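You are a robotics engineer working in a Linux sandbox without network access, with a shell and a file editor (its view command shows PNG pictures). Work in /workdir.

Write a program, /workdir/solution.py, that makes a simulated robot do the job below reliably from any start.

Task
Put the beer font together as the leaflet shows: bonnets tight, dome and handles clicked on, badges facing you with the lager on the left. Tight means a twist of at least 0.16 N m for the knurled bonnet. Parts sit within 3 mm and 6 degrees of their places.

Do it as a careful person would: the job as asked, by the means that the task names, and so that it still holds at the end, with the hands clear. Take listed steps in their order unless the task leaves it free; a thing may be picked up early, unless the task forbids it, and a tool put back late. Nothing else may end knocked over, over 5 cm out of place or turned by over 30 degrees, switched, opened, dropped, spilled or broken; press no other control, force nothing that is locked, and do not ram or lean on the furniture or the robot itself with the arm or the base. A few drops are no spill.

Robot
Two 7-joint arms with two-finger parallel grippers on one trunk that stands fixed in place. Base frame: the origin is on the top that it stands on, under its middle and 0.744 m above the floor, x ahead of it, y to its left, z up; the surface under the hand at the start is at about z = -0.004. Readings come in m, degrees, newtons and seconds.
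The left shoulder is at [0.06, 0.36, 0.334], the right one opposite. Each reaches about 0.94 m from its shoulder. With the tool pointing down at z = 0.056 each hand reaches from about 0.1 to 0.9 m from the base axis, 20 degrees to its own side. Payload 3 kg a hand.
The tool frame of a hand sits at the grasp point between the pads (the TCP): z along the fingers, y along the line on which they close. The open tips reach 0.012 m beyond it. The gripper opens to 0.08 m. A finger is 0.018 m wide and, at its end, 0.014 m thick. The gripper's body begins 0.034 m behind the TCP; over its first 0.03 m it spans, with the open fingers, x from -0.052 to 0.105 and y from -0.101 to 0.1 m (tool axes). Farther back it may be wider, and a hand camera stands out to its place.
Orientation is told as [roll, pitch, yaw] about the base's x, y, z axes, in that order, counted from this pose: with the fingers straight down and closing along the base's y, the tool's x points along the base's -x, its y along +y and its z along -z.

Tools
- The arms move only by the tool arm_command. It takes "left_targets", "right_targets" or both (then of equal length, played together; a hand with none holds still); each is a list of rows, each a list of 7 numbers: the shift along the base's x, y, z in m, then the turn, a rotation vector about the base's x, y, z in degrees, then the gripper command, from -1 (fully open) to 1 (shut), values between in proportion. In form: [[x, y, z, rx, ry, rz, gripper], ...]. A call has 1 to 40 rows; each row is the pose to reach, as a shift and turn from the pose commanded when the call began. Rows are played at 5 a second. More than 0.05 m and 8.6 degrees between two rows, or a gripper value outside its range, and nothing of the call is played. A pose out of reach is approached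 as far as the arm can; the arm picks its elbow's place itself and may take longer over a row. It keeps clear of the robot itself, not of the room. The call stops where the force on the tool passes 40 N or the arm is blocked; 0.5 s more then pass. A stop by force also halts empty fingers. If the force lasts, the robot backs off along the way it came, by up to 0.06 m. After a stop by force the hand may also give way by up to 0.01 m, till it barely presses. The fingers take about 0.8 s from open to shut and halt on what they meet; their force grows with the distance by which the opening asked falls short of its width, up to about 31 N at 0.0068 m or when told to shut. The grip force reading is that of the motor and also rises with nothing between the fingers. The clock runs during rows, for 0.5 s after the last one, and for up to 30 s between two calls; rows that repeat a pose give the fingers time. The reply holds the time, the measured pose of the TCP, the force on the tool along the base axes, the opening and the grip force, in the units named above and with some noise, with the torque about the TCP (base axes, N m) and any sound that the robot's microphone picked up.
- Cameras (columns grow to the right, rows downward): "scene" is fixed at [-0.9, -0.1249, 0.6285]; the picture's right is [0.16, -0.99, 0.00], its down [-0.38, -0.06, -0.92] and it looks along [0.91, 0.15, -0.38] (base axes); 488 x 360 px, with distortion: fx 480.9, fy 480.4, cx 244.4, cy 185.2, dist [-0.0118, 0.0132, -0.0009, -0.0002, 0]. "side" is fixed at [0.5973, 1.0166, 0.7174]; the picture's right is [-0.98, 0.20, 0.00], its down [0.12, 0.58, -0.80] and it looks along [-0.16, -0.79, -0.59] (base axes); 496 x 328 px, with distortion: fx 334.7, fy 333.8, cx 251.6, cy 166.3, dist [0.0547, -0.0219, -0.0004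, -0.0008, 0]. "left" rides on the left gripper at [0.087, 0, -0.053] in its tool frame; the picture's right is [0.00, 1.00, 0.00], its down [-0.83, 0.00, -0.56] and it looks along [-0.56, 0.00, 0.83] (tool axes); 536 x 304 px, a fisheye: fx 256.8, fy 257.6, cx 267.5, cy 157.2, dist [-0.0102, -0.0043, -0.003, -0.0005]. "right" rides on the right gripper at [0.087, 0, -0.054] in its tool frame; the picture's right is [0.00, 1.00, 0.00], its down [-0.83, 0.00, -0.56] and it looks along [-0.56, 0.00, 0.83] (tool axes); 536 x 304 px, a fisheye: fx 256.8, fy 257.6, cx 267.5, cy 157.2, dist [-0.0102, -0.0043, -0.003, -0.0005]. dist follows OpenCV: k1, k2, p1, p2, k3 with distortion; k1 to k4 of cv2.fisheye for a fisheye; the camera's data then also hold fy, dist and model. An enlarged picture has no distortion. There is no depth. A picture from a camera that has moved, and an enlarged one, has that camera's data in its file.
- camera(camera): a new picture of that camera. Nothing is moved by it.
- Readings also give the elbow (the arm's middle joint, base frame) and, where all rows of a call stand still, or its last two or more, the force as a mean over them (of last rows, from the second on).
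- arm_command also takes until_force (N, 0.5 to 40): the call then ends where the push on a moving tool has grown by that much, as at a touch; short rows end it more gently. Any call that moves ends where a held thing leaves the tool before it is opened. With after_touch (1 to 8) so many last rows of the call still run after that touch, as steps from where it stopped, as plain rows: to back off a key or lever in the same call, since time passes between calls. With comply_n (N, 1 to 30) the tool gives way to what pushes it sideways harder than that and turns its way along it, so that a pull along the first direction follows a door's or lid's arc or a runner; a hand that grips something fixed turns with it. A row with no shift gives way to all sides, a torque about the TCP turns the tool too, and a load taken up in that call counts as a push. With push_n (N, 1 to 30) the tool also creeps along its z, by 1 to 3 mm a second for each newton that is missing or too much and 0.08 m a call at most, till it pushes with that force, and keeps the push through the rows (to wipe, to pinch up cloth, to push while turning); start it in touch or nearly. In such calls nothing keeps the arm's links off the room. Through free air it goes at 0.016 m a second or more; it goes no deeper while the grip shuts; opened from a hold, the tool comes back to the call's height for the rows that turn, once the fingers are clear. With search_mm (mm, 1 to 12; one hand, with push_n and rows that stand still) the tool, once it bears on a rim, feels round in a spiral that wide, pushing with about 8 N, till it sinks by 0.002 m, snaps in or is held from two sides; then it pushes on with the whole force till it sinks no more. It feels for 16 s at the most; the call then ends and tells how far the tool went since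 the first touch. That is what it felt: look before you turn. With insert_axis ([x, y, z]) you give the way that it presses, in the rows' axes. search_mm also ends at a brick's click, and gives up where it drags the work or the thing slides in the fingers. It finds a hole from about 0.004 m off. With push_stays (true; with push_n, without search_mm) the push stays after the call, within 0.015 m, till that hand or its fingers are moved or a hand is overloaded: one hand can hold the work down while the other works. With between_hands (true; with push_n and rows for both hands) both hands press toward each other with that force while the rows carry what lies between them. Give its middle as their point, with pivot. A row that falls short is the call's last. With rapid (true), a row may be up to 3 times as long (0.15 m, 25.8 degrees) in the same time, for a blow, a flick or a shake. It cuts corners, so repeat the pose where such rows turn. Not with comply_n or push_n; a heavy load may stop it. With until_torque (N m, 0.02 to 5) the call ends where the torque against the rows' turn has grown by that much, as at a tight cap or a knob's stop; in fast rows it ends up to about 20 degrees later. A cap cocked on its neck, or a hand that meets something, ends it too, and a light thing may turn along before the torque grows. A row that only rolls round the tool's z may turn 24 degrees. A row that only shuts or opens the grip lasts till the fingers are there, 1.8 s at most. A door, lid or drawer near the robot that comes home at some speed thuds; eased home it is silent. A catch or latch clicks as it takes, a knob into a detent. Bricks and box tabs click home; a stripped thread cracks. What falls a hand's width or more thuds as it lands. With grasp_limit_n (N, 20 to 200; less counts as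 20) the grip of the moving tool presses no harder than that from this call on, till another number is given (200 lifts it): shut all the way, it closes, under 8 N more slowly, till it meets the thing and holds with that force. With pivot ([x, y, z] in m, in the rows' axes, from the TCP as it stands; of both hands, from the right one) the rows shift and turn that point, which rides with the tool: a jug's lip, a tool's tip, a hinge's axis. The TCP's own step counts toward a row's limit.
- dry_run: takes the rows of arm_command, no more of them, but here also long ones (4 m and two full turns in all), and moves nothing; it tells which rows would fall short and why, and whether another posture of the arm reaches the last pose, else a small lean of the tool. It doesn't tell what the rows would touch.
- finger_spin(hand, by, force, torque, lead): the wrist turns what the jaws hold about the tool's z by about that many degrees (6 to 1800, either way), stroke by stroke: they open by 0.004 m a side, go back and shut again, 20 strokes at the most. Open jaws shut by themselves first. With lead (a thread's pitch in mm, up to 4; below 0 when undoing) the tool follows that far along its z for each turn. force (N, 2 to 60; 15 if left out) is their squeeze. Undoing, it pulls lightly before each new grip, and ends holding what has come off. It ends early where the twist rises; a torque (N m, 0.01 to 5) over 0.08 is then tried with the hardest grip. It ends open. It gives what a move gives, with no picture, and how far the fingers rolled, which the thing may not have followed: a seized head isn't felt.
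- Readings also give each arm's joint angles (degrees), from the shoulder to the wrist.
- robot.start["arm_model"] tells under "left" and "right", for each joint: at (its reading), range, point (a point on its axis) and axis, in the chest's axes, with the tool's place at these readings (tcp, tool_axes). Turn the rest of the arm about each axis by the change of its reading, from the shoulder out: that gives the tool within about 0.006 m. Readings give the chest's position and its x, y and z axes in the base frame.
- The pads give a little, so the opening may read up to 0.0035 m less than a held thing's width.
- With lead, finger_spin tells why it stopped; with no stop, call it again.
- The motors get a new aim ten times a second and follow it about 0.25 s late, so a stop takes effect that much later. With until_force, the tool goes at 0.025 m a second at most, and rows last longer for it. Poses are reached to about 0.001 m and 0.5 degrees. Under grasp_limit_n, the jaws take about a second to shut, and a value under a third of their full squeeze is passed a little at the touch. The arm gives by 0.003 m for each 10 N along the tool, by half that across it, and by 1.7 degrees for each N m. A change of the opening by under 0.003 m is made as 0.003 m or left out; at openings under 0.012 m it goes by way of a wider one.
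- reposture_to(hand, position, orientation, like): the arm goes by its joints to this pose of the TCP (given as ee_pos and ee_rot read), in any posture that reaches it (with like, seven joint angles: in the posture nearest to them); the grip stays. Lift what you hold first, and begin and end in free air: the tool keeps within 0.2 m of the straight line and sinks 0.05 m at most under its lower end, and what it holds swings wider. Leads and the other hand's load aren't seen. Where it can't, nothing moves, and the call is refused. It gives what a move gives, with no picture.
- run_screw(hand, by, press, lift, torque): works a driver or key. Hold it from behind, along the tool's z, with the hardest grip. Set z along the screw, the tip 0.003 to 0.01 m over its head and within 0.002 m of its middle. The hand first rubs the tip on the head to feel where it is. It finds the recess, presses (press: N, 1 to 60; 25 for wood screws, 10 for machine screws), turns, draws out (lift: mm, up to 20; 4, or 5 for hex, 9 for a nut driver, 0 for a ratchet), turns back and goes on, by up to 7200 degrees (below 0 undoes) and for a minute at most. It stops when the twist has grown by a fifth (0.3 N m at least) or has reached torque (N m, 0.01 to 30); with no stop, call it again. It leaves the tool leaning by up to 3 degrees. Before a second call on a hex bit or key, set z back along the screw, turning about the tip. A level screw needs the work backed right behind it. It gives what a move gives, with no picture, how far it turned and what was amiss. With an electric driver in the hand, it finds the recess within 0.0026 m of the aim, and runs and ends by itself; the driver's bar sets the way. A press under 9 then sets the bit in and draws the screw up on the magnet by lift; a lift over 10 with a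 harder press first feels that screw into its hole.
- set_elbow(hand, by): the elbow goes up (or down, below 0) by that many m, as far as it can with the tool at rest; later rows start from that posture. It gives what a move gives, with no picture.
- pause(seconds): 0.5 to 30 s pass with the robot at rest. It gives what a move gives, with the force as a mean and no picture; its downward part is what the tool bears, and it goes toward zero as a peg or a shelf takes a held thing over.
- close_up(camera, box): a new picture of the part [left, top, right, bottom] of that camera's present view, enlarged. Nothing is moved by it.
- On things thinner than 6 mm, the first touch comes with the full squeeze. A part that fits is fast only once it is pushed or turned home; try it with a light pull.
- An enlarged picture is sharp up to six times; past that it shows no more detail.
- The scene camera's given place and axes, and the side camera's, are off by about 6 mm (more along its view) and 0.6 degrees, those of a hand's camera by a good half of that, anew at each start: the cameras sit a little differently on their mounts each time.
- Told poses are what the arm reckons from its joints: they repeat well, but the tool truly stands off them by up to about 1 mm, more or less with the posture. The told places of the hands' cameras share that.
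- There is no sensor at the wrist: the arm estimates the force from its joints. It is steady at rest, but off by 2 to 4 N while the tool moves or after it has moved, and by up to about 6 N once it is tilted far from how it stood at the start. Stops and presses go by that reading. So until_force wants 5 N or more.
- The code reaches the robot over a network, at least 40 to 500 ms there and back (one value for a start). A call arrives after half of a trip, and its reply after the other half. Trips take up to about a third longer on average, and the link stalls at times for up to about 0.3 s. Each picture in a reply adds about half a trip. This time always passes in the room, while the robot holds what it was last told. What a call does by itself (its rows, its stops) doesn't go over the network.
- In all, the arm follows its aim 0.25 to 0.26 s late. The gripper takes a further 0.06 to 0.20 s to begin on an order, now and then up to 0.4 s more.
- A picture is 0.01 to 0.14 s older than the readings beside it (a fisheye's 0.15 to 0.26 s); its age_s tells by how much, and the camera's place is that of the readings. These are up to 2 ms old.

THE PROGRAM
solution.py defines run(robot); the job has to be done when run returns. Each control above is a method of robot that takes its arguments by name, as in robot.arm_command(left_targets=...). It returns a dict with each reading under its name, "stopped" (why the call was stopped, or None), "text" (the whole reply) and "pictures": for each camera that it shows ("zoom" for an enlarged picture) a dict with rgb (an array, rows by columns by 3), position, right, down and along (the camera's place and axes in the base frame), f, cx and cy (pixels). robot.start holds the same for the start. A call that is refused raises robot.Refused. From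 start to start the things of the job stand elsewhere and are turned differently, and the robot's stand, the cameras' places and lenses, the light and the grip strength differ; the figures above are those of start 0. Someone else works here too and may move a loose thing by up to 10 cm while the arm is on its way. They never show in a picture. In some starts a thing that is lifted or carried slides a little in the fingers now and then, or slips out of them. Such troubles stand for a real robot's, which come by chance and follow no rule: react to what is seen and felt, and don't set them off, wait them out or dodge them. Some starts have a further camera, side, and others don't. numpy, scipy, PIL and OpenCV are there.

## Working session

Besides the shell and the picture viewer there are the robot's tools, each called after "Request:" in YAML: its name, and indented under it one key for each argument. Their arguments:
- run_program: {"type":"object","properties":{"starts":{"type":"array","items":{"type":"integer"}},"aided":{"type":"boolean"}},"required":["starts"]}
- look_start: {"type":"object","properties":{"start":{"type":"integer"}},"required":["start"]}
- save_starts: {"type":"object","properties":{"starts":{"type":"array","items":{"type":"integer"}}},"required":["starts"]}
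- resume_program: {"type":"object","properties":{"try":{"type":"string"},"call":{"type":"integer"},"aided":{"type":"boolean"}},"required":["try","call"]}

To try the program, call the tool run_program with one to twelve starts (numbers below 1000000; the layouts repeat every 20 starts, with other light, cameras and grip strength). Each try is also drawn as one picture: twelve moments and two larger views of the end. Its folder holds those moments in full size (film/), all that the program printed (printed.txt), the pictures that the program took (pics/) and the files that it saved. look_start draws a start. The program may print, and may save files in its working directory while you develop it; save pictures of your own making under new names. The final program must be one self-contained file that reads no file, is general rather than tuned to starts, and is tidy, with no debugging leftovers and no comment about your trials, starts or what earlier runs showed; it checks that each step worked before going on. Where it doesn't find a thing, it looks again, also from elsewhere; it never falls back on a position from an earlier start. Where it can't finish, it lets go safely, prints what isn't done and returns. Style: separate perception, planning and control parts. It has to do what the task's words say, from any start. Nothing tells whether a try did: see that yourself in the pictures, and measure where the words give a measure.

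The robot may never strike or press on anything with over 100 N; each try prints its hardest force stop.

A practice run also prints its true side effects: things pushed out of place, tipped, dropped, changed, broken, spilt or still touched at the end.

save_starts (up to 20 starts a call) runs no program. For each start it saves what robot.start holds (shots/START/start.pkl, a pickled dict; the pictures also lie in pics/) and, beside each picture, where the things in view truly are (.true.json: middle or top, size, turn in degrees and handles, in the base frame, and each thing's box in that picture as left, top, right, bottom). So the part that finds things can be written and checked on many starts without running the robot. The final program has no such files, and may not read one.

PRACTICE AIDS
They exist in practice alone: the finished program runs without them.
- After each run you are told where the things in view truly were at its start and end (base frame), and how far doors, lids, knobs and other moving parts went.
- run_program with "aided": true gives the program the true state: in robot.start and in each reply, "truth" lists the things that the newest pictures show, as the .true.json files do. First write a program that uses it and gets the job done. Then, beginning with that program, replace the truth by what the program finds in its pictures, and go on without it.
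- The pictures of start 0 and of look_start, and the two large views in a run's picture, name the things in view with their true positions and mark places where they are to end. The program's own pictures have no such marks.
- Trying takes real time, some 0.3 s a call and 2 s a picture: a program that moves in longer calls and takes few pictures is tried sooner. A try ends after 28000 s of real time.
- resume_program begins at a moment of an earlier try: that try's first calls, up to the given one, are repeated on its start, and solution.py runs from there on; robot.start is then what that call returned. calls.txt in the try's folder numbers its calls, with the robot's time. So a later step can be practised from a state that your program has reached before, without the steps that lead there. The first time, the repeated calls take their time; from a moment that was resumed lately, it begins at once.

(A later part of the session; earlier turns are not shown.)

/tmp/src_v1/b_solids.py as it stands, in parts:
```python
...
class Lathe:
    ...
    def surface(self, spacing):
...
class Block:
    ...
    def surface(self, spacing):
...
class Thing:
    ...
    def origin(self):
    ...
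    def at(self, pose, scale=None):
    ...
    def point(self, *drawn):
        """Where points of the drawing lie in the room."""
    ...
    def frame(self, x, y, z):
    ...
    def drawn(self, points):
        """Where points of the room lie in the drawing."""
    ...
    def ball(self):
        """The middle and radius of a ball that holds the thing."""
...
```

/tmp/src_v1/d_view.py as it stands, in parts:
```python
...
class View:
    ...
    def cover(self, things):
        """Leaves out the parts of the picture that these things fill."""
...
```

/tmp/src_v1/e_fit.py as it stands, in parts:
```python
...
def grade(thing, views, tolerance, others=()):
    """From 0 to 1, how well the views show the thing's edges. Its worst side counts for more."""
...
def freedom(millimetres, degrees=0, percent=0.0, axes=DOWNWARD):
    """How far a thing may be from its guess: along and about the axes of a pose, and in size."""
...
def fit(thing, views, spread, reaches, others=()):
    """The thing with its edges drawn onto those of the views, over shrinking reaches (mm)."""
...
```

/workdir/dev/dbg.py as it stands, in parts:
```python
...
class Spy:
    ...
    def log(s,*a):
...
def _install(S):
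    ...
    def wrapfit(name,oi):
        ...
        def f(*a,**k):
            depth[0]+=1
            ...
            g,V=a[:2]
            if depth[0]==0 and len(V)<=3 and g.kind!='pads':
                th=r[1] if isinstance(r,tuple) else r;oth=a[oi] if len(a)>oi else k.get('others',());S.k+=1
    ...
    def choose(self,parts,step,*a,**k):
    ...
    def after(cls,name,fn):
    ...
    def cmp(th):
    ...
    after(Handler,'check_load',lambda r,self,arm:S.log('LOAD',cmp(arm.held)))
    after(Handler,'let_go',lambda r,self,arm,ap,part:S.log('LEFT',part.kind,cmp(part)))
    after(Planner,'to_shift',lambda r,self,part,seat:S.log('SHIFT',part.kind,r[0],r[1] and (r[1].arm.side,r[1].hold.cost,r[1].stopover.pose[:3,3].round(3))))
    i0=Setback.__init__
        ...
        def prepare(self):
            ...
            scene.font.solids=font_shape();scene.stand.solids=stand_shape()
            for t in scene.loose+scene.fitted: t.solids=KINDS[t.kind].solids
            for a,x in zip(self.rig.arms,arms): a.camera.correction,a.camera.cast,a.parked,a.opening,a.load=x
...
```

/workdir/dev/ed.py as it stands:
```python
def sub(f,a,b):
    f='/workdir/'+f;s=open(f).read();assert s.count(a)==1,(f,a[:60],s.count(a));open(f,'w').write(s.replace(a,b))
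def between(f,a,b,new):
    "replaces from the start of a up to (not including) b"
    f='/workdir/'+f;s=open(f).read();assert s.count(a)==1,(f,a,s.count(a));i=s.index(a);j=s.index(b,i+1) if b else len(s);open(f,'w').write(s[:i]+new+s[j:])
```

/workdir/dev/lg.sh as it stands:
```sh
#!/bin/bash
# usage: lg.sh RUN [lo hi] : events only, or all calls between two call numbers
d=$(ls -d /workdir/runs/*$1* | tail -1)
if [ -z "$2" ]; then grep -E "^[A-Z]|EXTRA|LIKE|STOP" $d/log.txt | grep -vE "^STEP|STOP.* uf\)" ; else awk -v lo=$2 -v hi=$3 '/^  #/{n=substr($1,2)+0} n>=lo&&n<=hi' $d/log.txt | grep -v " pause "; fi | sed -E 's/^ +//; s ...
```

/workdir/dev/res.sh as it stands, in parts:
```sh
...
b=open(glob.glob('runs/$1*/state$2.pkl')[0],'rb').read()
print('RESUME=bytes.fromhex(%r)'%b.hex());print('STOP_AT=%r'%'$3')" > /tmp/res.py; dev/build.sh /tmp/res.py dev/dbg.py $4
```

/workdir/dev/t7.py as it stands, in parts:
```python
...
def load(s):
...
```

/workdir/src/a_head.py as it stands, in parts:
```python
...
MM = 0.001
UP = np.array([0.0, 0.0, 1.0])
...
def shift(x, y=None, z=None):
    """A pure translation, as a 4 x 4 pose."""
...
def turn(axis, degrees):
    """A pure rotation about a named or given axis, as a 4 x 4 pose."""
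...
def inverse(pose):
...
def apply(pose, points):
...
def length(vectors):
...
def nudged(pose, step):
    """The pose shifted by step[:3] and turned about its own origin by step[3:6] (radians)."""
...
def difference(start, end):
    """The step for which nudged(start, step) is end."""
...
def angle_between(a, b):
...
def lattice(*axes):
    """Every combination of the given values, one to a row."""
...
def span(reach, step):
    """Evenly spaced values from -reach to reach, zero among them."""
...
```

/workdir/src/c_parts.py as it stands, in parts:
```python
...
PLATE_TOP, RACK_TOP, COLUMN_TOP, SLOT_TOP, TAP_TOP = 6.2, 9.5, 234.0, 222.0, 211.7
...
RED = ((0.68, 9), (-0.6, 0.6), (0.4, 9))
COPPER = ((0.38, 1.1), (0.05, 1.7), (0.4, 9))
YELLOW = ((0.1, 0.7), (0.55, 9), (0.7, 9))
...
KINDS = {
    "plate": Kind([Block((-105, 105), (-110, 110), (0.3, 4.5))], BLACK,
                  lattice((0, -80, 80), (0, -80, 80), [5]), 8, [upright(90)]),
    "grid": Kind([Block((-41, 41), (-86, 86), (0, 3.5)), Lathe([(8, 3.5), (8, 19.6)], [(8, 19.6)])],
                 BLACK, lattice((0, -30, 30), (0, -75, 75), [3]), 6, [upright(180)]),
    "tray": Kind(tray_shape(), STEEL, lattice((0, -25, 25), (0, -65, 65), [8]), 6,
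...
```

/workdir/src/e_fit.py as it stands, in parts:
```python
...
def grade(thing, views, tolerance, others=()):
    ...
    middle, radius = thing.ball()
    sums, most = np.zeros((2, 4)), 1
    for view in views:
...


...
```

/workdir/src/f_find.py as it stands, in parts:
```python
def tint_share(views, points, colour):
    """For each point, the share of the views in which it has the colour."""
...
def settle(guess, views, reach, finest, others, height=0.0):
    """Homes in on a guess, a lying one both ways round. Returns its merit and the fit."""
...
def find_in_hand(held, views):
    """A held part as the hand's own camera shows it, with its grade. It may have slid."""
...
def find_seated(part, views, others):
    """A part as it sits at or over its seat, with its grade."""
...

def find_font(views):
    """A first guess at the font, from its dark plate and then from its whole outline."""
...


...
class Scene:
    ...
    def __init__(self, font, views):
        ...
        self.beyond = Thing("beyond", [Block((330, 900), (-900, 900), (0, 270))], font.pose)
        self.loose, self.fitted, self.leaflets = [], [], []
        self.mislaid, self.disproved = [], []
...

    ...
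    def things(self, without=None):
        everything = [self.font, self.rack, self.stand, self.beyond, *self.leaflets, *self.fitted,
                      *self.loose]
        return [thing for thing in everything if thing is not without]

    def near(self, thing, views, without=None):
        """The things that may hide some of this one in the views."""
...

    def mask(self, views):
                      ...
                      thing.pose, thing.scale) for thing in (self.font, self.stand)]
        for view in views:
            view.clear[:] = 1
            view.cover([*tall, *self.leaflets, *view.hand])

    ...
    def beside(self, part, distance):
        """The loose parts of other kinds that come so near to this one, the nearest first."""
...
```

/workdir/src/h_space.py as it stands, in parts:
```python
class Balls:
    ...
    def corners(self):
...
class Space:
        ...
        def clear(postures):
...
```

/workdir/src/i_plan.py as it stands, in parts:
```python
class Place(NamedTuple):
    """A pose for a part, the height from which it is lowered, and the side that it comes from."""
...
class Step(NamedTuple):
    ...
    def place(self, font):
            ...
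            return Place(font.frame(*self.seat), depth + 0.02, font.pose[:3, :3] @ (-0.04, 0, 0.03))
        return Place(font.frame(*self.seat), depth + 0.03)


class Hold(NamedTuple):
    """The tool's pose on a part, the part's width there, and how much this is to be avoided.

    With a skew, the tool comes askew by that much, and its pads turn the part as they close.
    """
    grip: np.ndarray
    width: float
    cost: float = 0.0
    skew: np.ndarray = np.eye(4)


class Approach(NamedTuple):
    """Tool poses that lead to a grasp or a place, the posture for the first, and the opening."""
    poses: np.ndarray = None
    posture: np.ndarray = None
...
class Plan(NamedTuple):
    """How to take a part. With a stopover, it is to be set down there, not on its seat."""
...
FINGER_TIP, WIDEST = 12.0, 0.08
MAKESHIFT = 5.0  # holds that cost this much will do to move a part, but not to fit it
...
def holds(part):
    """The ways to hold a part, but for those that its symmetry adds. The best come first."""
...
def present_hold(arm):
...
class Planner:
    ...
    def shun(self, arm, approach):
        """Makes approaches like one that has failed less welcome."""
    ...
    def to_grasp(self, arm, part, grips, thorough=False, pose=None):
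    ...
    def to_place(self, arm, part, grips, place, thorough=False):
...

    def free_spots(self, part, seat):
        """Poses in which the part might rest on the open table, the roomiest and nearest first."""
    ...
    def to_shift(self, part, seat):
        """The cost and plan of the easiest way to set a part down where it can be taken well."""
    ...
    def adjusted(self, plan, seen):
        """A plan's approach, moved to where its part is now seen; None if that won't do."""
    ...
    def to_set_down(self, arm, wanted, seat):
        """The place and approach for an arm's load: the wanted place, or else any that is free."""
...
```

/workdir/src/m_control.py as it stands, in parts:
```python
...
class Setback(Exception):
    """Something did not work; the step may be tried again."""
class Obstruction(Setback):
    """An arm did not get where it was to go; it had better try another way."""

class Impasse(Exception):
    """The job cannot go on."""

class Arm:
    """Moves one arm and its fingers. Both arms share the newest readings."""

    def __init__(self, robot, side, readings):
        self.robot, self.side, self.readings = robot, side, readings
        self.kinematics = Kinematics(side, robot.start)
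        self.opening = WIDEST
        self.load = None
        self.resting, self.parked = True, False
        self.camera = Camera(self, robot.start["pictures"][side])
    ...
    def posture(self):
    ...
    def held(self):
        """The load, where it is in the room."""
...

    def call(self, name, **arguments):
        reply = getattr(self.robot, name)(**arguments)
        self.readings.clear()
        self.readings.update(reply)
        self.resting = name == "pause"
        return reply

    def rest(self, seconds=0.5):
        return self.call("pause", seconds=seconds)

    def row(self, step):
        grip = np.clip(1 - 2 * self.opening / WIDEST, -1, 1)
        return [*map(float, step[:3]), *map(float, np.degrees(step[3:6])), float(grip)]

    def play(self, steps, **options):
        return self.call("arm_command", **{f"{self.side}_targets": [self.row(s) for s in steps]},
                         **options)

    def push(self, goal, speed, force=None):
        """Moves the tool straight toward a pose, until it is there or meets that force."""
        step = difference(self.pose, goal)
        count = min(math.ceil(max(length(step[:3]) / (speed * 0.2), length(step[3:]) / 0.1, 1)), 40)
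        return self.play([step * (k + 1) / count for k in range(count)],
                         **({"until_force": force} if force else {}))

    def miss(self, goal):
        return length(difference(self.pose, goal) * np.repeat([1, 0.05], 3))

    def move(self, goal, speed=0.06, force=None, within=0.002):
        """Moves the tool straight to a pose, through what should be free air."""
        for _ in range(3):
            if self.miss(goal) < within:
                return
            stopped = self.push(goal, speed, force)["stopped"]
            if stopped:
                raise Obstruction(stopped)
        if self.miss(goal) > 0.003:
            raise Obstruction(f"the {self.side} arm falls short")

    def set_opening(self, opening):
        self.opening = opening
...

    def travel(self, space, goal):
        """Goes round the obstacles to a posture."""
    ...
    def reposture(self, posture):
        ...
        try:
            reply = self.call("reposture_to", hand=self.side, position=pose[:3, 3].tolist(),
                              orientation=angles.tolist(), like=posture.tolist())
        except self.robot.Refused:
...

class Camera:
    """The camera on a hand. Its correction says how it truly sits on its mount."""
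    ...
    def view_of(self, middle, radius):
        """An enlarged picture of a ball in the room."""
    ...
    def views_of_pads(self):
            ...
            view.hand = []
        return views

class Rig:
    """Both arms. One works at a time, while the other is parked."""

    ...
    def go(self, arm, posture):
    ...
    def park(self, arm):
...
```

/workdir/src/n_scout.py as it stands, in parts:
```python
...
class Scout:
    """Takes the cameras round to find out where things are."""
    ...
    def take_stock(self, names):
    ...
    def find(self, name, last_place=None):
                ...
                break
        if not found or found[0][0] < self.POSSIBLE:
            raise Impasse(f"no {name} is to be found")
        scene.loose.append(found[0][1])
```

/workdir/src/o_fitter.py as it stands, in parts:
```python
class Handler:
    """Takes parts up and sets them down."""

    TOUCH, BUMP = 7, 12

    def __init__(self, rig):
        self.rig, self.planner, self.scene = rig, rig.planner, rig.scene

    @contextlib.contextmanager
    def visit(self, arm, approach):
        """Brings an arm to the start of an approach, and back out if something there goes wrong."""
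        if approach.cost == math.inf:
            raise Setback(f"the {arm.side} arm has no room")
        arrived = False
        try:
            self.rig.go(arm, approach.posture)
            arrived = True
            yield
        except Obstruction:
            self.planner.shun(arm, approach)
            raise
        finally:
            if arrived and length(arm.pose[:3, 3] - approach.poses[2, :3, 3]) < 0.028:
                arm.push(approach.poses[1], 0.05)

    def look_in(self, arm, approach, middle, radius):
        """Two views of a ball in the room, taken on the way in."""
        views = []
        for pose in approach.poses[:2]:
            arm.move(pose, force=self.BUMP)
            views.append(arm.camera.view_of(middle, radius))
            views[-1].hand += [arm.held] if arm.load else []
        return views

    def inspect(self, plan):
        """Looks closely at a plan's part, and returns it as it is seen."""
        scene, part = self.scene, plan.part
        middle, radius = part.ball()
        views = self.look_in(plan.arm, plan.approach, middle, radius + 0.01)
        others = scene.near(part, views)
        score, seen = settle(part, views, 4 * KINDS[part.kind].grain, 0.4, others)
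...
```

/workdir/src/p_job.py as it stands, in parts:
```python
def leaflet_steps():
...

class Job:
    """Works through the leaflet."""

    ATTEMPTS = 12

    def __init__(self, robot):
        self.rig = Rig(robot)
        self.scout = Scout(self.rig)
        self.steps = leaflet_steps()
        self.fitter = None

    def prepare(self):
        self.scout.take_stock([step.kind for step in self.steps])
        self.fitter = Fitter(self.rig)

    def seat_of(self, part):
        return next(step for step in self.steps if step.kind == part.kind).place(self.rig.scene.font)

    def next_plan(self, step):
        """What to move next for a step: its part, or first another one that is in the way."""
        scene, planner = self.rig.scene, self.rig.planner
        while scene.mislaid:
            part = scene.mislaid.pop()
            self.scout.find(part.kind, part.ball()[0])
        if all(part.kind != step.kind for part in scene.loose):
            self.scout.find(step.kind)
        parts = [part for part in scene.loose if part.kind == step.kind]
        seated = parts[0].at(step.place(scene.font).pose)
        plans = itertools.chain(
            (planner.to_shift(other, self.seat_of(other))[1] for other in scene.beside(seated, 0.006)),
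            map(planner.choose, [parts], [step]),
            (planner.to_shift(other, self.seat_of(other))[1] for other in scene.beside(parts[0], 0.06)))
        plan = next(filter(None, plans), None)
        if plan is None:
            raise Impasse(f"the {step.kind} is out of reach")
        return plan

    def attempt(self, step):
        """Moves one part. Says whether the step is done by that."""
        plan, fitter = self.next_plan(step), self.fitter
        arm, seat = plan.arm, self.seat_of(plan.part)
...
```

View /workdir/v/a.png

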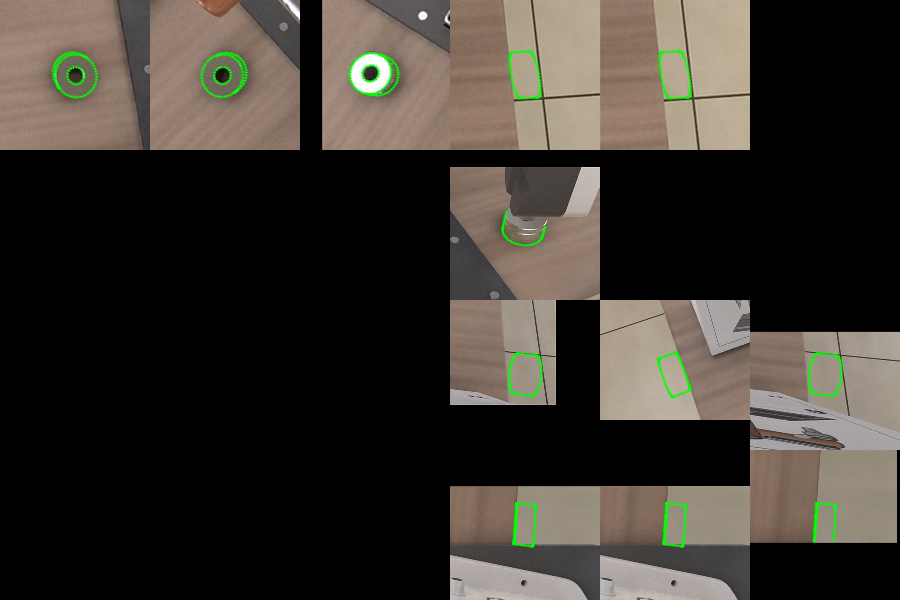

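```bash
cd /workdir/dev && python3 - <<'E'
from ed import *
sub('src/e_fit.py','sums, most = np.zeros((2, 4)), 1','sums, most = np.zeros((2, 4)), 60')
# ---- control
sub('src/m_control.py','''class Impasse(Exception):''','''class Refusal(Obstruction):
    """The robot has turned a call down, and nothing has moved."""


class Impasse(Exception):''')
sub('src/m_control.py','''    """Moves one arm and its fingers. Both arms share the newest readings."""
''','''    """Moves one arm and its fingers. Both arms share the newest readings.

    Aim and opening are what it was last told. The pose of its load is kept in the tool frame.
    """
''')
sub('src/m_control.py','''        self.opening = WIDEST
        self.load = None
''','''        self.aim, self.opening = self.pose, WIDEST
        self.load, self.source, self.heard = None, None, ""
''')
between('src/m_control.py','    def call(self, name','    def travel(','''    def call(self, name, **arguments):
        try:
            reply = getattr(self.robot, name)(**arguments)
        except self.robot.Refused as refusal:
            raise Refusal(refusal) from refusal
        self.readings.clear()
        self.readings.update(reply)
        self.resting = name == "pause"
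        self.heard += str(reply.get("heard", ""))
        if reply["stopped"] or "hand" in arguments or "push_n" in arguments:
            self.aim = self.pose
        return reply["stopped"]

    def rest(self, seconds=0.5):
        self.call("pause", seconds=seconds)

    def play(self, steps, openings=None, **options):
        """Plays steps from the aim as rows. Returns why that was stopped, or None."""
        grips = 1 - 2 * np.broadcast_to(openings or self.opening, len(steps)) / WIDEST
        rows = [[*step[:3], *np.degrees(step[3:]), grip]
                for step, grip in zip(steps, np.clip(grips, -1, 1))]
        self.aim = nudged(self.aim, steps[-1])
        return self.call("arm_command", **{f"{self.side}_targets": np.array(rows).tolist()},
                         **options)

    def push(self, goal, speed, force=None):
        """Moves the tool straight toward a pose, until it is there or meets that force."""
        step = difference(self.aim, goal)
        count = min(math.ceil(max(length(step[:3]) / (speed * 0.2), length(step[3:]) / 0.1, 1)), 40)
        return self.play([step * (k + 1) / count for k in range(count)],
                         **({"until_force": force} if force else {}))

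    def lower(self, distance, speed, force=None):
        return self.push(shift(-distance * UP) @ self.aim, speed, force)

    def miss(self, goal):
        return length(difference(self.pose, goal) * np.repeat([1, 0.05], 3))

    def move(self, goal, speed=0.06, force=None, within=0.002):
        """Moves the tool straight to a pose, through what should be free air."""
        for again in (False, True):
            if self.miss(goal) < (0.002 if again else within):
                return
            if again:
                self.aim = self.pose
            stopped = self.push(goal, speed, force)
            if stopped:
                raise trouble(stopped)
        if self.miss(goal) > 0.004:
            raise Obstruction(f"the {self.side} arm falls short")

    def set_opening(self, *openings):
        """Takes the fingers through these openings."""
        self.opening = openings[-1]
        if self.play(np.zeros((len(openings) + 2, 6)), [*openings, self.opening, self.opening]):
            self.play(np.zeros((3, 6)))

''')
between('src/m_control.py','''        try:
            reply = self.call("reposture_to"''','class Camera','''        try:
            stopped = self.call("reposture_to", hand=self.side, position=pose[:3, 3].tolist(),
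                                orientation=angles.tolist(), like=posture.tolist())
        except Refusal:
            return False
        if stopped:
            raise trouble(stopped)
        return True


''')
sub('src/m_control.py','''class Arm:''','''def trouble(stopped):
    """What it means that a move through free air was stopped for this reason."""
    return (Setback if "left the tool" in stopped else Obstruction)(stopped)


class Arm:''')
sub('src/m_control.py','''        return views

class Rig''','''        return views


class Rig''')
# ---- scene
sub('src/f_find.py','self.loose, self.fitted, self.leaflets = [], [], []','self.loose, self.fitted, self.leaflets = [], {}, []')
sub('src/f_find.py','''self.beyond, *self.leaflets, *self.fitted,
                      *self.loose]''','''self.beyond, *self.leaflets,
                      *self.fitted.values(), *self.loose]''')
sub('src/f_find.py','''            view.cover([*tall, *self.leaflets, *view.hand])''','''            view.cover([*tall, *aloft, *self.leaflets, *view.hand])''')
sub('src/f_find.py','''        for view in views:
            view.clear[:] = 1''','''        aloft = [part for part in self.fitted.values() if part.origin[2] > self.table + 0.1]
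        for view in views:
            view.clear[:] = 1''')
sub('src/f_find.py','''def find_font(views):''','''def shows_seal(views, font, seat):
    """Whether the red of a seal shows in the mouth of a tap."""
    mouth = font.point(lattice(seat[0] + span(6, 1.5), seat[1] + span(6, 1.5), [TAP_TOP]))
    return tint_share(views, mouth, SHADED_RED).mean() > 0.04


def find_font(views):''')
sub('src/c_parts.py','''COPPER =''','''SHADED_RED = ((0.68, 9), (-0.6, 0.4), (0.15, 9))
COPPER =''')
# ---- planning
sub('src/i_plan.py','''        return Place(font.frame(*self.seat), depth + 0.03)
''','''        return Place(font.frame(*self.seat), depth + 0.03)

    def has_entered(self, font, part):
        """Whether a part has found its way into the seat."""
        foot = font.drawn(part.origin)
        return (length(foot[:2] - self.seat[:2]) < 4 and foot[2] < self.snag + 1
                and angle_between(part.axis, UP) < 20)

    def is_home(self, font, part):
        """Whether a part sits as it should. A seal need only be in, for the piston seats it."""
        if self.kind == "seal":
            return self.has_entered(font, part)
        seated = part.at(font.frame(*self.seat))
        return (length((part.ball()[0] - seated.ball()[0])[:2]) < 0.0025
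                and (part.corners() - seated.corners())[:, 2].max() < 0.0022
                and angle_between(part.axis, UP) < 4)
''')
sub('src/i_plan.py','''    def free_spots(self''','''    def to_regrasp(self, part):
        """The easiest plan to take hold of a part where it sits, from above if that can be."""
        grips = holds(part)[:12]
        plans = [Plan(part, arm, hold, approach) for arm in self.arms
                 for hold, approach in zip(grips, self.to_grasp(arm, part, grips))]
        return min(plans, key=lambda plan: (3 * plan.hold.cost + plan.approach.cost
                                            + 0.4 * plan.arm.parked))

    def free_spots(self''')
# ---- scout
sub('src/n_scout.py','''        if not found or found[0][0] < self.POSSIBLE:
            raise Impasse(f"no {name} is to be found")
        scene.loose.append(found[0][1])
''','''        scene.loose += [thing for score, thing in found[:1] if score > self.POSSIBLE]

''')
open('/workdir/src/o_fitter.py','w').write('''class Handler:
    """Takes parts up and sets them down. Its forces are in newtons."""

    TOUCH, BUMP = 7, 12

    def __init__(self, rig):
        self.rig, self.planner, self.scene = rig, rig.planner, rig.scene

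    @contextlib.contextmanager
    def visit(self, arm, approach):
        """Brings an arm to the start of an approach, and back out if something there goes wrong."""
        if approach.cost == math.inf:
            raise Setback(f"the {arm.side} arm has no room")
        if not arm.load and arm.opening != approach.opening:
            arm.set_opening(approach.opening)
        arrived = False
        try:
            self.rig.go(arm, approach.posture)
            arrived = True
            yield
        except Obstruction:
            self.planner.shun(arm, approach)
            raise
        finally:
            reach = length(approach.poses[1, :3, 3] - approach.poses[2, :3, 3])
            if arrived and length(arm.pose[:3, 3] - approach.poses[2, :3, 3]) < reach - 0.005:
                arm.push(approach.poses[1], 0.05)

    def look_in(self, arm, approach, middle, radius):
        """Two views of a ball in the room, taken on the way in."""
        views = []
        for pose in approach.poses[:2]:
            arm.move(pose, force=self.BUMP)
            views.append(arm.camera.view_of(middle, radius))
            views[-1].hand += [arm.held] if arm.load else []
        return views

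    def inspect(self, plan):
        """Looks closely at a plan's part, and returns it as it is seen."""
        scene, part = self.scene, plan.part
        middle, radius = part.ball()
        views = self.look_in(plan.arm, plan.approach, middle, radius + 0.01)
        others = scene.near(part, views)
        seen = settle(part, views, 4 * KINDS[part.kind].grain, 0.4, others)[1]
        scene.loose.remove(part)
        if min(grade(seen, some, 0.0003, others) for some in (views, views[-1:])) < 0.25:
            scene.disprove(part)
            raise Setback(f"the {part.kind} is not where it was")
        scene.loose.append(seen)
        return seen

    def take(self, plan):
        arm = plan.arm
        with self.visit(arm, plan.approach):
            seen = self.inspect(plan)
            approach = self.grasp(plan, seen)
            self.scene.loose.remove(seen)
            for pose in approach.poses[3:]:
                arm.move(pose, 0.05)
        self.check_load(arm)

    def grasp(self, plan, part):
        """Closes the fingers on a part as it was just seen. Returns the approach that it took."""
        arm, hold, approach = plan.arm, plan.hold, self.planner.adjusted(plan, part)
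        if approach is None:
            raise Setback(f"the {part.kind} lies otherwise than it seemed")
        near, grasp = approach.poses[1:3]
        if approach.opening != arm.opening:
            arm.set_opening(approach.opening)
        arm.move(near, within=0.001)
        if arm.push(grasp, 0.025, self.TOUCH):
            arm.lower(-0.001, 0.025)
        if arm.miss(grasp) > 0.003:
            raise Obstruction("the fingers meet something")
        slack = apply(inverse(arm.pose), grasp[:3, 3]) * [1, 0, 1]
        if part.kind == "seal":
            arm.set_opening(*(hold.width + span(0.0032, 0.0032)[::-1]))
        else:
            arm.set_opening(0.0)
        least = 0.3 if hold.cost >= MAKESHIFT else 0.7 if part.kind == "seal" else 0.85
        if not max(least * hold.width - 0.0015, 0.001) < arm.width < 1.1 * hold.width + 0.0015:
            arm.set_opening(approach.opening)
            raise Obstruction(f"the fingers did not close on the {part.kind}")
        arm.load, arm.source = part.at(shift(slack) @ inverse(hold.grip)), Place(part.pose)
        return approach

    def check_load(self, arm):
        """Looks at how the load sits in the fingers, and notes where it was lost if it is gone."""
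        middle, radius = arm.held.ball()
        view = arm.camera.view_of(middle, radius + 0.008)
        score, seen = find_in_hand(arm.held, [view])
        kind = KINDS[seen.kind]
        tint = tint_share([view], seen.point(kind.probes), kind.colour).max()
        if arm.width < 0.001 or (seen.kind == "seal" and tint < 0.3):
            self.scene.mislaid.append(arm.held)
            arm.load = None
            raise Setback(f"the {seen.kind} has slipped out of the fingers")
        if score > 0.2:
            arm.load = arm.load.at(inverse(view.tool) @ seen.pose)

    def let_go(self, arm, approach):
        """Opens the fingers, and returns the two poses that lead out."""
        arm.load = None
        arm.set_opening(approach.opening)
        return shift(arm.pose[:3, 3] - approach.poses[2, :3, 3]) @ approach.poses[3:]

    def set_down(self, arm, wanted, seat):
        """Sets the load down at the wanted place, or else where there is room."""
        place, approach = self.planner.to_set_down(arm, wanted, seat)
        with self.visit(arm, approach):
            arm.move(approach.poses[1], force=self.BUMP)
            self.check_load(arm)
            part = arm.load.at(place.pose)
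            lowest, floor = (thing.surface(0.01)[:, 2].min() for thing in (arm.held, part))
            arm.lower(lowest - floor + (0.0005 if part.kind == "seal" else 0.006), 0.015,
                      self.TOUCH)
            self.scene.loose.append(part)
            for pose in self.let_go(arm, approach):
                arm.move(pose, 0.05)

    def put_back(self, arm, seat):
        """Empties a hand: where its load came from, else where there is room, else right below."""
        for _ in range(3):
            with contextlib.suppress(Setback):
                if arm.load:
                    self.check_load(arm)
                    self.set_down(arm, arm.source, seat)
        if arm.load:
            above = arm.aim
            arm.lower(above[2, 3] - self.scene.table, 0.025, self.TOUCH)
            self.scene.mislaid.append(arm.held)
            arm.load = None
            arm.set_opening(arm.width + 0.012)
            arm.push(above, 0.05)


class Fitter(Handler):
    """Puts parts on their seats and makes them fast."""

    FIRM = 32
    TIGHT = 0.3  # N m; the leaflet's 0.16 with a margin for the error of the reading
    FASTENED = ("piston", "bonnet", "dome", "handle")

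    def install(self, arm, step):
        """Puts the load on its seat. Says whether it is then felt and seen to be home."""
        approach = self.planner.to_place(arm, arm.load, [present_hold(arm)],
                                         step.place(self.scene.font), thorough=True)[0]
        with self.visit(arm, approach):
            font = self.sight_seat(arm, step, approach)
            seat = approach.poses[2] @ arm.load.pose
            seat[:3, 3] = font.point(step.seat)
            arm.heard = ""
            if not any(self.enter(arm, step, font, seat) for _ in range(2)):
                raise Obstruction(f"the {step.title} does not go in")
            self.scene.fitted[step] = arm.load.at(seat)
            return self.secure(arm, step, font, approach)

    def mend(self, step):
        """Looks again at a part that may not be home, and fastens it anew if it is in its seat."""
        scene, part = self.scene, self.scene.fitted[step]
        plan = self.planner.to_regrasp(part)
        with self.visit(plan.arm, plan.approach):
            middle, radius = part.ball()
            views = self.look_in(plan.arm, plan.approach, middle, radius + 0.025)
            font = self.font_in(views)
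            seen = self.seen_on_seat(step, font, views)
            if seen and step.is_home(font, seen) and step.kind != "bonnet":
                return True
            if seen and step.has_entered(font, seen) and step.kind in self.FASTENED:
                scene.fitted[step] = part.at(shift(seen.ball()[0] - middle) @ part.pose)
                return self.secure(plan.arm, step, font, self.grasp(plan, scene.fitted[step]))
        del scene.fitted[step]
        (scene.loose if seen else scene.mislaid).append(seen or part)
        raise Setback(f"the {step.title} is not in its place")

    def font_in(self, views):
        """The font, placed by what these close views show of it."""
        return fit(self.scene.font, views, freedom(1.5, 0.05), (2.5, 1.5, 0.8, 0.5),
                   list(self.scene.fitted.values()))

    def sight_seat(self, arm, step, approach):
        middle = self.scene.font.point(*step.seat[:2], (step.mouth + step.snag) / 2)
        radius = min(arm.load.ball()[1], 0.1) + 0.015
        return self.font_in(self.look_in(arm, approach, middle, radius))

    def seen_on_seat(self, step, font, views):
        """The step's part as the views show it at its seat, or None."""
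        part = self.scene.fitted[step].at(font.frame(*step.seat))
        others = [font, *(thing for other, thing in self.scene.fitted.items() if other != step)]
        score, seen = find_seated(part, views, others)
        if score > 0.18:
            return seen
        return part if step.kind == "seal" and shows_seal(views, font, step.seat) else None

    def enter(self, arm, step, font, seat):
        """Lowers the load into its seat, feeling for the way if need be. Says if it went in."""
        self.check_load(arm)
        seated = seat @ inverse(arm.load.pose)
        hover = shift(((step.mouth - step.seat[2]) * font.scale + 4) * MM * UP) @ seated
        arm.move(hover, force=self.BUMP)
        if step.kind == "seal":
            arm.push(seated, 0.01, self.TOUCH)
            return True
        force = self.FIRM if step.kind == "piston" else self.TOUCH
        for feel in (False, True):
            if feel:
                arm.play(np.zeros((3, 6)), push_n=10, search_mm=4, insert_axis=[0, 0, -1])
            arm.lower(arm.aim[2, 3] - seated[2, 3] + 0.012, 0.012, force)
            if font.drawn(arm.held.origin)[2] < step.snag:
                return True
        arm.move(shift(0.02 * UP) @ hover, 0.03)
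        return False

    def secure(self, arm, step, font, approach):
        """Fastens a seated load and withdraws. Says whether it is felt and seen to be home."""
        try:
            fast = self.fasten(arm, step, font)
        finally:
            way_out = self.let_go(arm, approach)
        views, (middle, radius) = [], self.scene.fitted[step].ball()
        for pose in way_out:
            arm.move(pose, 0.05)
            views.append(arm.camera.view_of(middle, radius + 0.012))
        seen = self.seen_on_seat(step, font, views)
        return fast and seen is not None and step.is_home(font, seen)

    def fasten(self, arm, step, font):
        """Screws, presses or clicks the load home. Says if it was felt or heard to get there."""
        if step.kind == "bonnet":
            aside = length((arm.pose[:3, 3] - font.point(step.seat))[:2])
            return aside < 0.002 and angle_between(arm.pose[:3, 2], -UP) < 2.5 and self.screw(arm)
        if step.kind in self.FASTENED:
            arm.lower(0.018, 0.008, self.FIRM)
        return step.kind not in ("dome", "handle") or "snap" in arm.heard

    def screw(self, arm):
        """Runs the bonnet down, then twists it once more to measure that it is tight."""
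        start = arm.pose
        for _ in range(3):
            if arm.call("finger_spin", hand=arm.side, by=1800, force=15, torque=self.TIGHT,
                        lead=1.5):
                break
        arm.opening = arm.width
        grasp = shift((arm.pose[2, 3] - start[2, 3]) * UP) @ start
        for degrees in (-20, -10):
            arm.move(grasp @ turn("z", degrees))
        arm.set_opening(0.0)
        twist = np.radians(np.outer(np.arange(1, 31), [0, 0, 0, 0, 0, -0.7]))
        return "torque" in (arm.play(twist, until_torque=self.TIGHT) or "")


''')
between('src/p_job.py','class Job:',None,'''class Job:
    """Works through the leaflet."""

    ATTEMPTS, DOUBTS = 14, 4

    def __init__(self, robot):
        self.rig = Rig(robot)
        self.scout = Scout(self.rig)
        self.steps, self.done = leaflet_steps(), []
        self.fitter = None

    def prepare(self):
        self.scout.take_stock([step.kind for step in self.steps])
        self.fitter = Fitter(self.rig)

    def seat_of(self, part):
        scene = self.rig.scene
        steps = [step for step in self.steps if step.kind == part.kind]
        return min(steps, key=lambda step: step in scene.fitted).place(scene.font)

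    def parts_for(self, step):
        """The loose parts that would do for a step. Whatever is missing is looked for first."""
        scene = self.rig.scene
        while scene.mislaid:
            part = scene.mislaid.pop()
            self.scout.find(part.kind, part.ball()[0])
        if all(part.kind != step.kind for part in scene.loose):
            self.scout.find(step.kind)
        parts = [part for part in scene.loose if part.kind == step.kind]
        if not parts:
            raise Impasse(f"no {step.kind} is to be found")
        return parts

    def plans_for(self, step, parts):
        """Plans to clear the seat, to move the step's part, and to make room around that part."""
        scene, planner = self.rig.scene, self.rig.planner
        for other in scene.beside(parts[0].at(step.place(scene.font).pose), 0.006):
            yield planner.to_shift(other, self.seat_of(other))[1]
        yield planner.choose(parts, step)
        for other in scene.beside(parts[0], 0.06):
            yield planner.to_shift(other, self.seat_of(other))[1]

    def attempt(self, step):
        """Moves one part, or mends the step's own. Says whether the step is done by that."""
        scene, fitter = self.rig.scene, self.fitter
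        if step in scene.fitted:
            return fitter.mend(step)
        parts = self.parts_for(step)
        plan = next(filter(None, self.plans_for(step, parts)), None)
        if plan is None:
            scene.loose.remove(parts[0])
            scene.disprove(parts[0])
            raise Setback(f"the {step.kind} is out of reach where it seems to be")
        seat = self.seat_of(plan.part)
        try:
            fitter.take(plan)
            if plan.stopover is None:
                return fitter.install(plan.arm, step)
            fitter.set_down(plan.arm, plan.stopover, seat)
            return False
        finally:
            fitter.put_back(plan.arm, seat)

    def do(self, step):
        """Works at a step. Says whether it is done; if not, its part is at least on the seat."""
        doubts = 0
        for _ in range(self.ATTEMPTS):
            try:
                if self.attempt(step):
                    return True
            except Setback as setback:
                print(f"{step.title}: {setback}")
            doubts += step in self.rig.scene.fitted
            if doubts == self.DOUBTS:
                return False
        raise Impasse(f"the {step.title} has failed too often")

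    def run(self):
        try:
            self.prepare()
            for step in self.steps:
                if self.do(step):
                    self.done.append(step)
                    print(f"{step.title}: done")
        except (Impasse, Setback) as reason:
            print(f"Stopped: {reason}.")
        for arm in self.rig.arms:
            with contextlib.suppress(Setback):
                self.rig.park(arm)
        undone = [step.title for step in self.steps if step not in self.done]
        print("Not done: " + ", ".join(undone) if undone else "The font is put together.")


def run(robot):
    Job(robot).run()
''')
sub('src/f_find.py','''    def near(self, thing''','''    def disprove(self, part):
        """Notes that a part is to be sought anew, and that its place has misled once."""
        self.disproved.append(part)
        self.mislaid.append(part)

    def near(self, thing''')
# ---- debug hooks
sub('dev/dbg.py',"""    after(Handler,'let_go',lambda r,self,arm,ap,part:S.log('LEFT',part.kind,cmp(part)))
""","""    after(Fitter,'seen_on_seat',lambda r,self,step,font,views:S.log('SEEN',step.title,r and (step.is_home(font,r),font.drawn(r.origin)-step.seat,cmp(r))))
    after(Planner,'to_regrasp',lambda r,self,part:S.log('MEND',part.kind,r.arm.side,r.hold.cost,r.approach.cost))
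""")
sub('dev/dbg.py',"""scene.loose+scene.fitted: t""","""scene.loose+list(scene.fitted.values()): t""")
sub('dev/dbg.py',"""            if depth[0]==0 and len(V)<=3 and g.kind!='pads':""","""            if depth[0]==0 and 0<len(V)<=3 and g.kind!='pads':""")
E
cd /workdir; sed -i 's/s\/np.float64\/\/g/s\/np.float64\/\/g; s\/np.(True|False)_\/\\1\/g; s\/array\/\/g/' dev/lg.sh; dev/build.sh dev/dbg.py; tail -5 src/i_plan.py; tail -3 src/n_scout.py
```

```text
    @staticmethod
    def things(without=None):
        return [Thing("stand", stand_shape(), np.eye(4))]
```

Request:
run_program:
  starts: [11,12]
  aided: true

```text
start 11: the program ran to its end; ended at 930 s after 730 calls; force stops 1, the hardest at 44 N; side effects: ft seal0 is still touched; picture: runs/018_start11/film.png
truly, at the start (base frame, m): steel drip tray middle [0.322, 0.384, 0.006], turned 15.0 degrees; black drip grid middle [0.122, 0.023, 0.004], turned -89.0 degrees; red seat seal middle [0.238, 0.218, -0.002], turned -157.0 degrees; white piston middle [0.237, -0.044, 0.018], turned -176.0 degrees; yellow lager badge middle [0.345, -0.121, 0.032], turned -96.0 degrees; red seat seal middle [0.553, 0.021, -0.002], turned 151.0 degrees; white piston middle [0.228, -0.218, 0.018], turned 27.0 degrees; green cider badge middle [0.336, -0.218, 0.032], turned -96.0 degrees; knurled bonnet middle [0.463, 0.284, 0.001], turned 175.0 degrees; black tap handle middle [0.483, -0.161, 0.005], turned 54.0 degrees; knurled bonnet middle [0.461, 0.42, 0.001], turned 83.0 degrees; black tap handle middle [0.453, -0.206, 0.005], turned 146.0 degrees; copper dome cap middle [0.371, 0.535, 0.008], turned 153.0 degrees; font leaflet middle [0.622, 0.357, 0.12], turned -98.0 degrees
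truly, at the end (base frame, m): steel drip tray middle [0.318, 0.103, 0.012], turned -96.0 degrees; black drip grid middle [0.318, 0.104, 0.026], turned 84.0 degrees; red seat seal middle [0.146, -0.848, 0.456], turned 136.0 degrees; white piston middle [0.237, -0.044, 0.018], turned -176.0 degrees; yellow lager badge middle [0.345, -0.121, 0.032], turned -96.0 degrees; red seat seal middle [0.353, 0.162, 0.181], turned 154.0 degrees; white piston middle [0.354, 0.162, 0.21], turned 129.0 degrees; green cider badge middle [0.336, -0.218, 0.032], turned -96.0 degrees; knurled bonnet middle [0.463, 0.284, 0.001], turned 175.0 degrees; black tap handle middle [0.483, -0.161, 0.005], turned 54.0 degrees; knurled bonnet middle [0.353, 0.162, 0.2], turned 151.0 degrees; black tap handle middle [0.453, -0.206, 0.005], turned 146.0 degrees; copper dome cap middle [0.371, 0.535, 0.008], turned 153.0 degrees
drip tray: done
drip grid: done
left seal: the seal has slipped out of the fingers
solution.py:785: RuntimeWarning: invalid value encountered in divide
  return hits / (seen + min(0.02 * len(views), 0.4))
left seal: done
left piston: done
left bonnet: done
Stopped: no seal is to be found.
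Not done: right seal, right piston, right bonnet, dome, lager badge, cider badge, left handle, right handle

start 12: the program ran to its end; ended at 2222 s after 1966 calls; force stops 0; side effects: ft seal1 is still touched; picture: runs/018_start12/film.png
truly, at the start (base frame, m): steel drip tray middle [0.215, 0.345, 0.005], turned 111.0 degrees; black drip grid middle [0.136, -0.182, 0.003], turned -75.0 degrees; red seat seal middle [0.35, 0.235, -0.003], turned 35.0 degrees; white piston middle [0.24, -0.322, 0.019], turned -102.0 degrees; yellow lager badge middle [0.302, -0.206, 0.035], turned -94.0 degrees; red seat seal middle [0.324, 0.19, -0.003], turned 62.0 degrees; white piston middle [0.579, -0.129, 0.019], turned 27.0 degrees; green cider badge middle [0.295, -0.315, 0.035], turned -94.0 degrees; knurled bonnet middle [0.403, 0.2, 0.0], turned 125.0 degrees; black tap handle middle [0.492, -0.11, 0.005], turned -165.0 degrees; knurled bonnet middle [0.413, 0.283, 0.0], turned 27.0 degrees; black tap handle middle [0.461, -0.27, 0.005], turned -106.0 degrees; copper dome cap middle [0.139, 0.053, 0.007], turned -138.0 degrees; pillar candle middle [0.899, -0.229, 0.158], turned 86.0 degrees; pillar candle middle [0.891, -0.358, 0.147], turned 86.0 degrees; font leaflet middle [0.583, 0.352, 0.115], turned -89.0 degrees
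truly, at the end (base frame, m): steel drip tray middle [0.264, 0.013, 0.012], turned -94.0 degrees; black drip grid middle [0.264, 0.012, 0.028], turned 86.0 degrees; red seat seal middle [0.093, -0.509, 0.001], turned 113.0 degrees; white piston middle [0.24, -0.322, 0.019], turned -102.0 degrees; yellow lager badge middle [0.13, -0.09, 0.024], turned -90.0 degrees; red seat seal middle [0.146, 0.851, 0.454], turned -27.0 degrees; white piston middle [0.579, -0.129, 0.019], turned 27.0 degrees; green cider badge middle [0.162, -0.18, 0.024], turned 0.0 degrees; knurled bonnet middle [0.403, 0.2, 0.0], turned 125.0 degrees; black tap handle middle [0.492, -0.11, 0.005], turned -165.0 degrees; knurled bonnet middle [0.413, 0.283, 0.0], turned 27.0 degrees; black tap handle middle [0.461, -0.27, 0.005], turned -106.0 degrees; copper dome cap middle [0.139, 0.053, 0.007], turned -138.0 degrees
drip tray: the left arm finds no way
drip tray: the left arm finds no way
drip tray: the right arm has no room
drip tray: the right arm finds no way
drip tray: done
drip grid: the drip grid does not go in
drip grid: the right arm finds no way
drip grid: the left arm has no room
drip grid: the left arm has no room
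drip grid: the left arm has no room
left seal: the seal has slipped out of the fingers
solution.py:785: RuntimeWarning: invalid value encountered in divide
  return hits / (seen + min(0.02 * len(views), 0.4))
left seal: the seal has slipped out of the fingers
left seal: the seal has slipped out of the fingers
left seal: the seal has slipped out of the fingers
left seal: the seal is out of reach where it seems to be
left seal: the seal is out of reach where it seems to be
left seal: the seal is out of reach where it seems to be
left seal: the seal is out of reach where it seems to be
Stopped: no seal is to be found.
Not done: drip grid, left seal, left piston, left bonnet, right seal, right piston, right bonnet, dome, lager badge, cider badge, left handle, right handle
```

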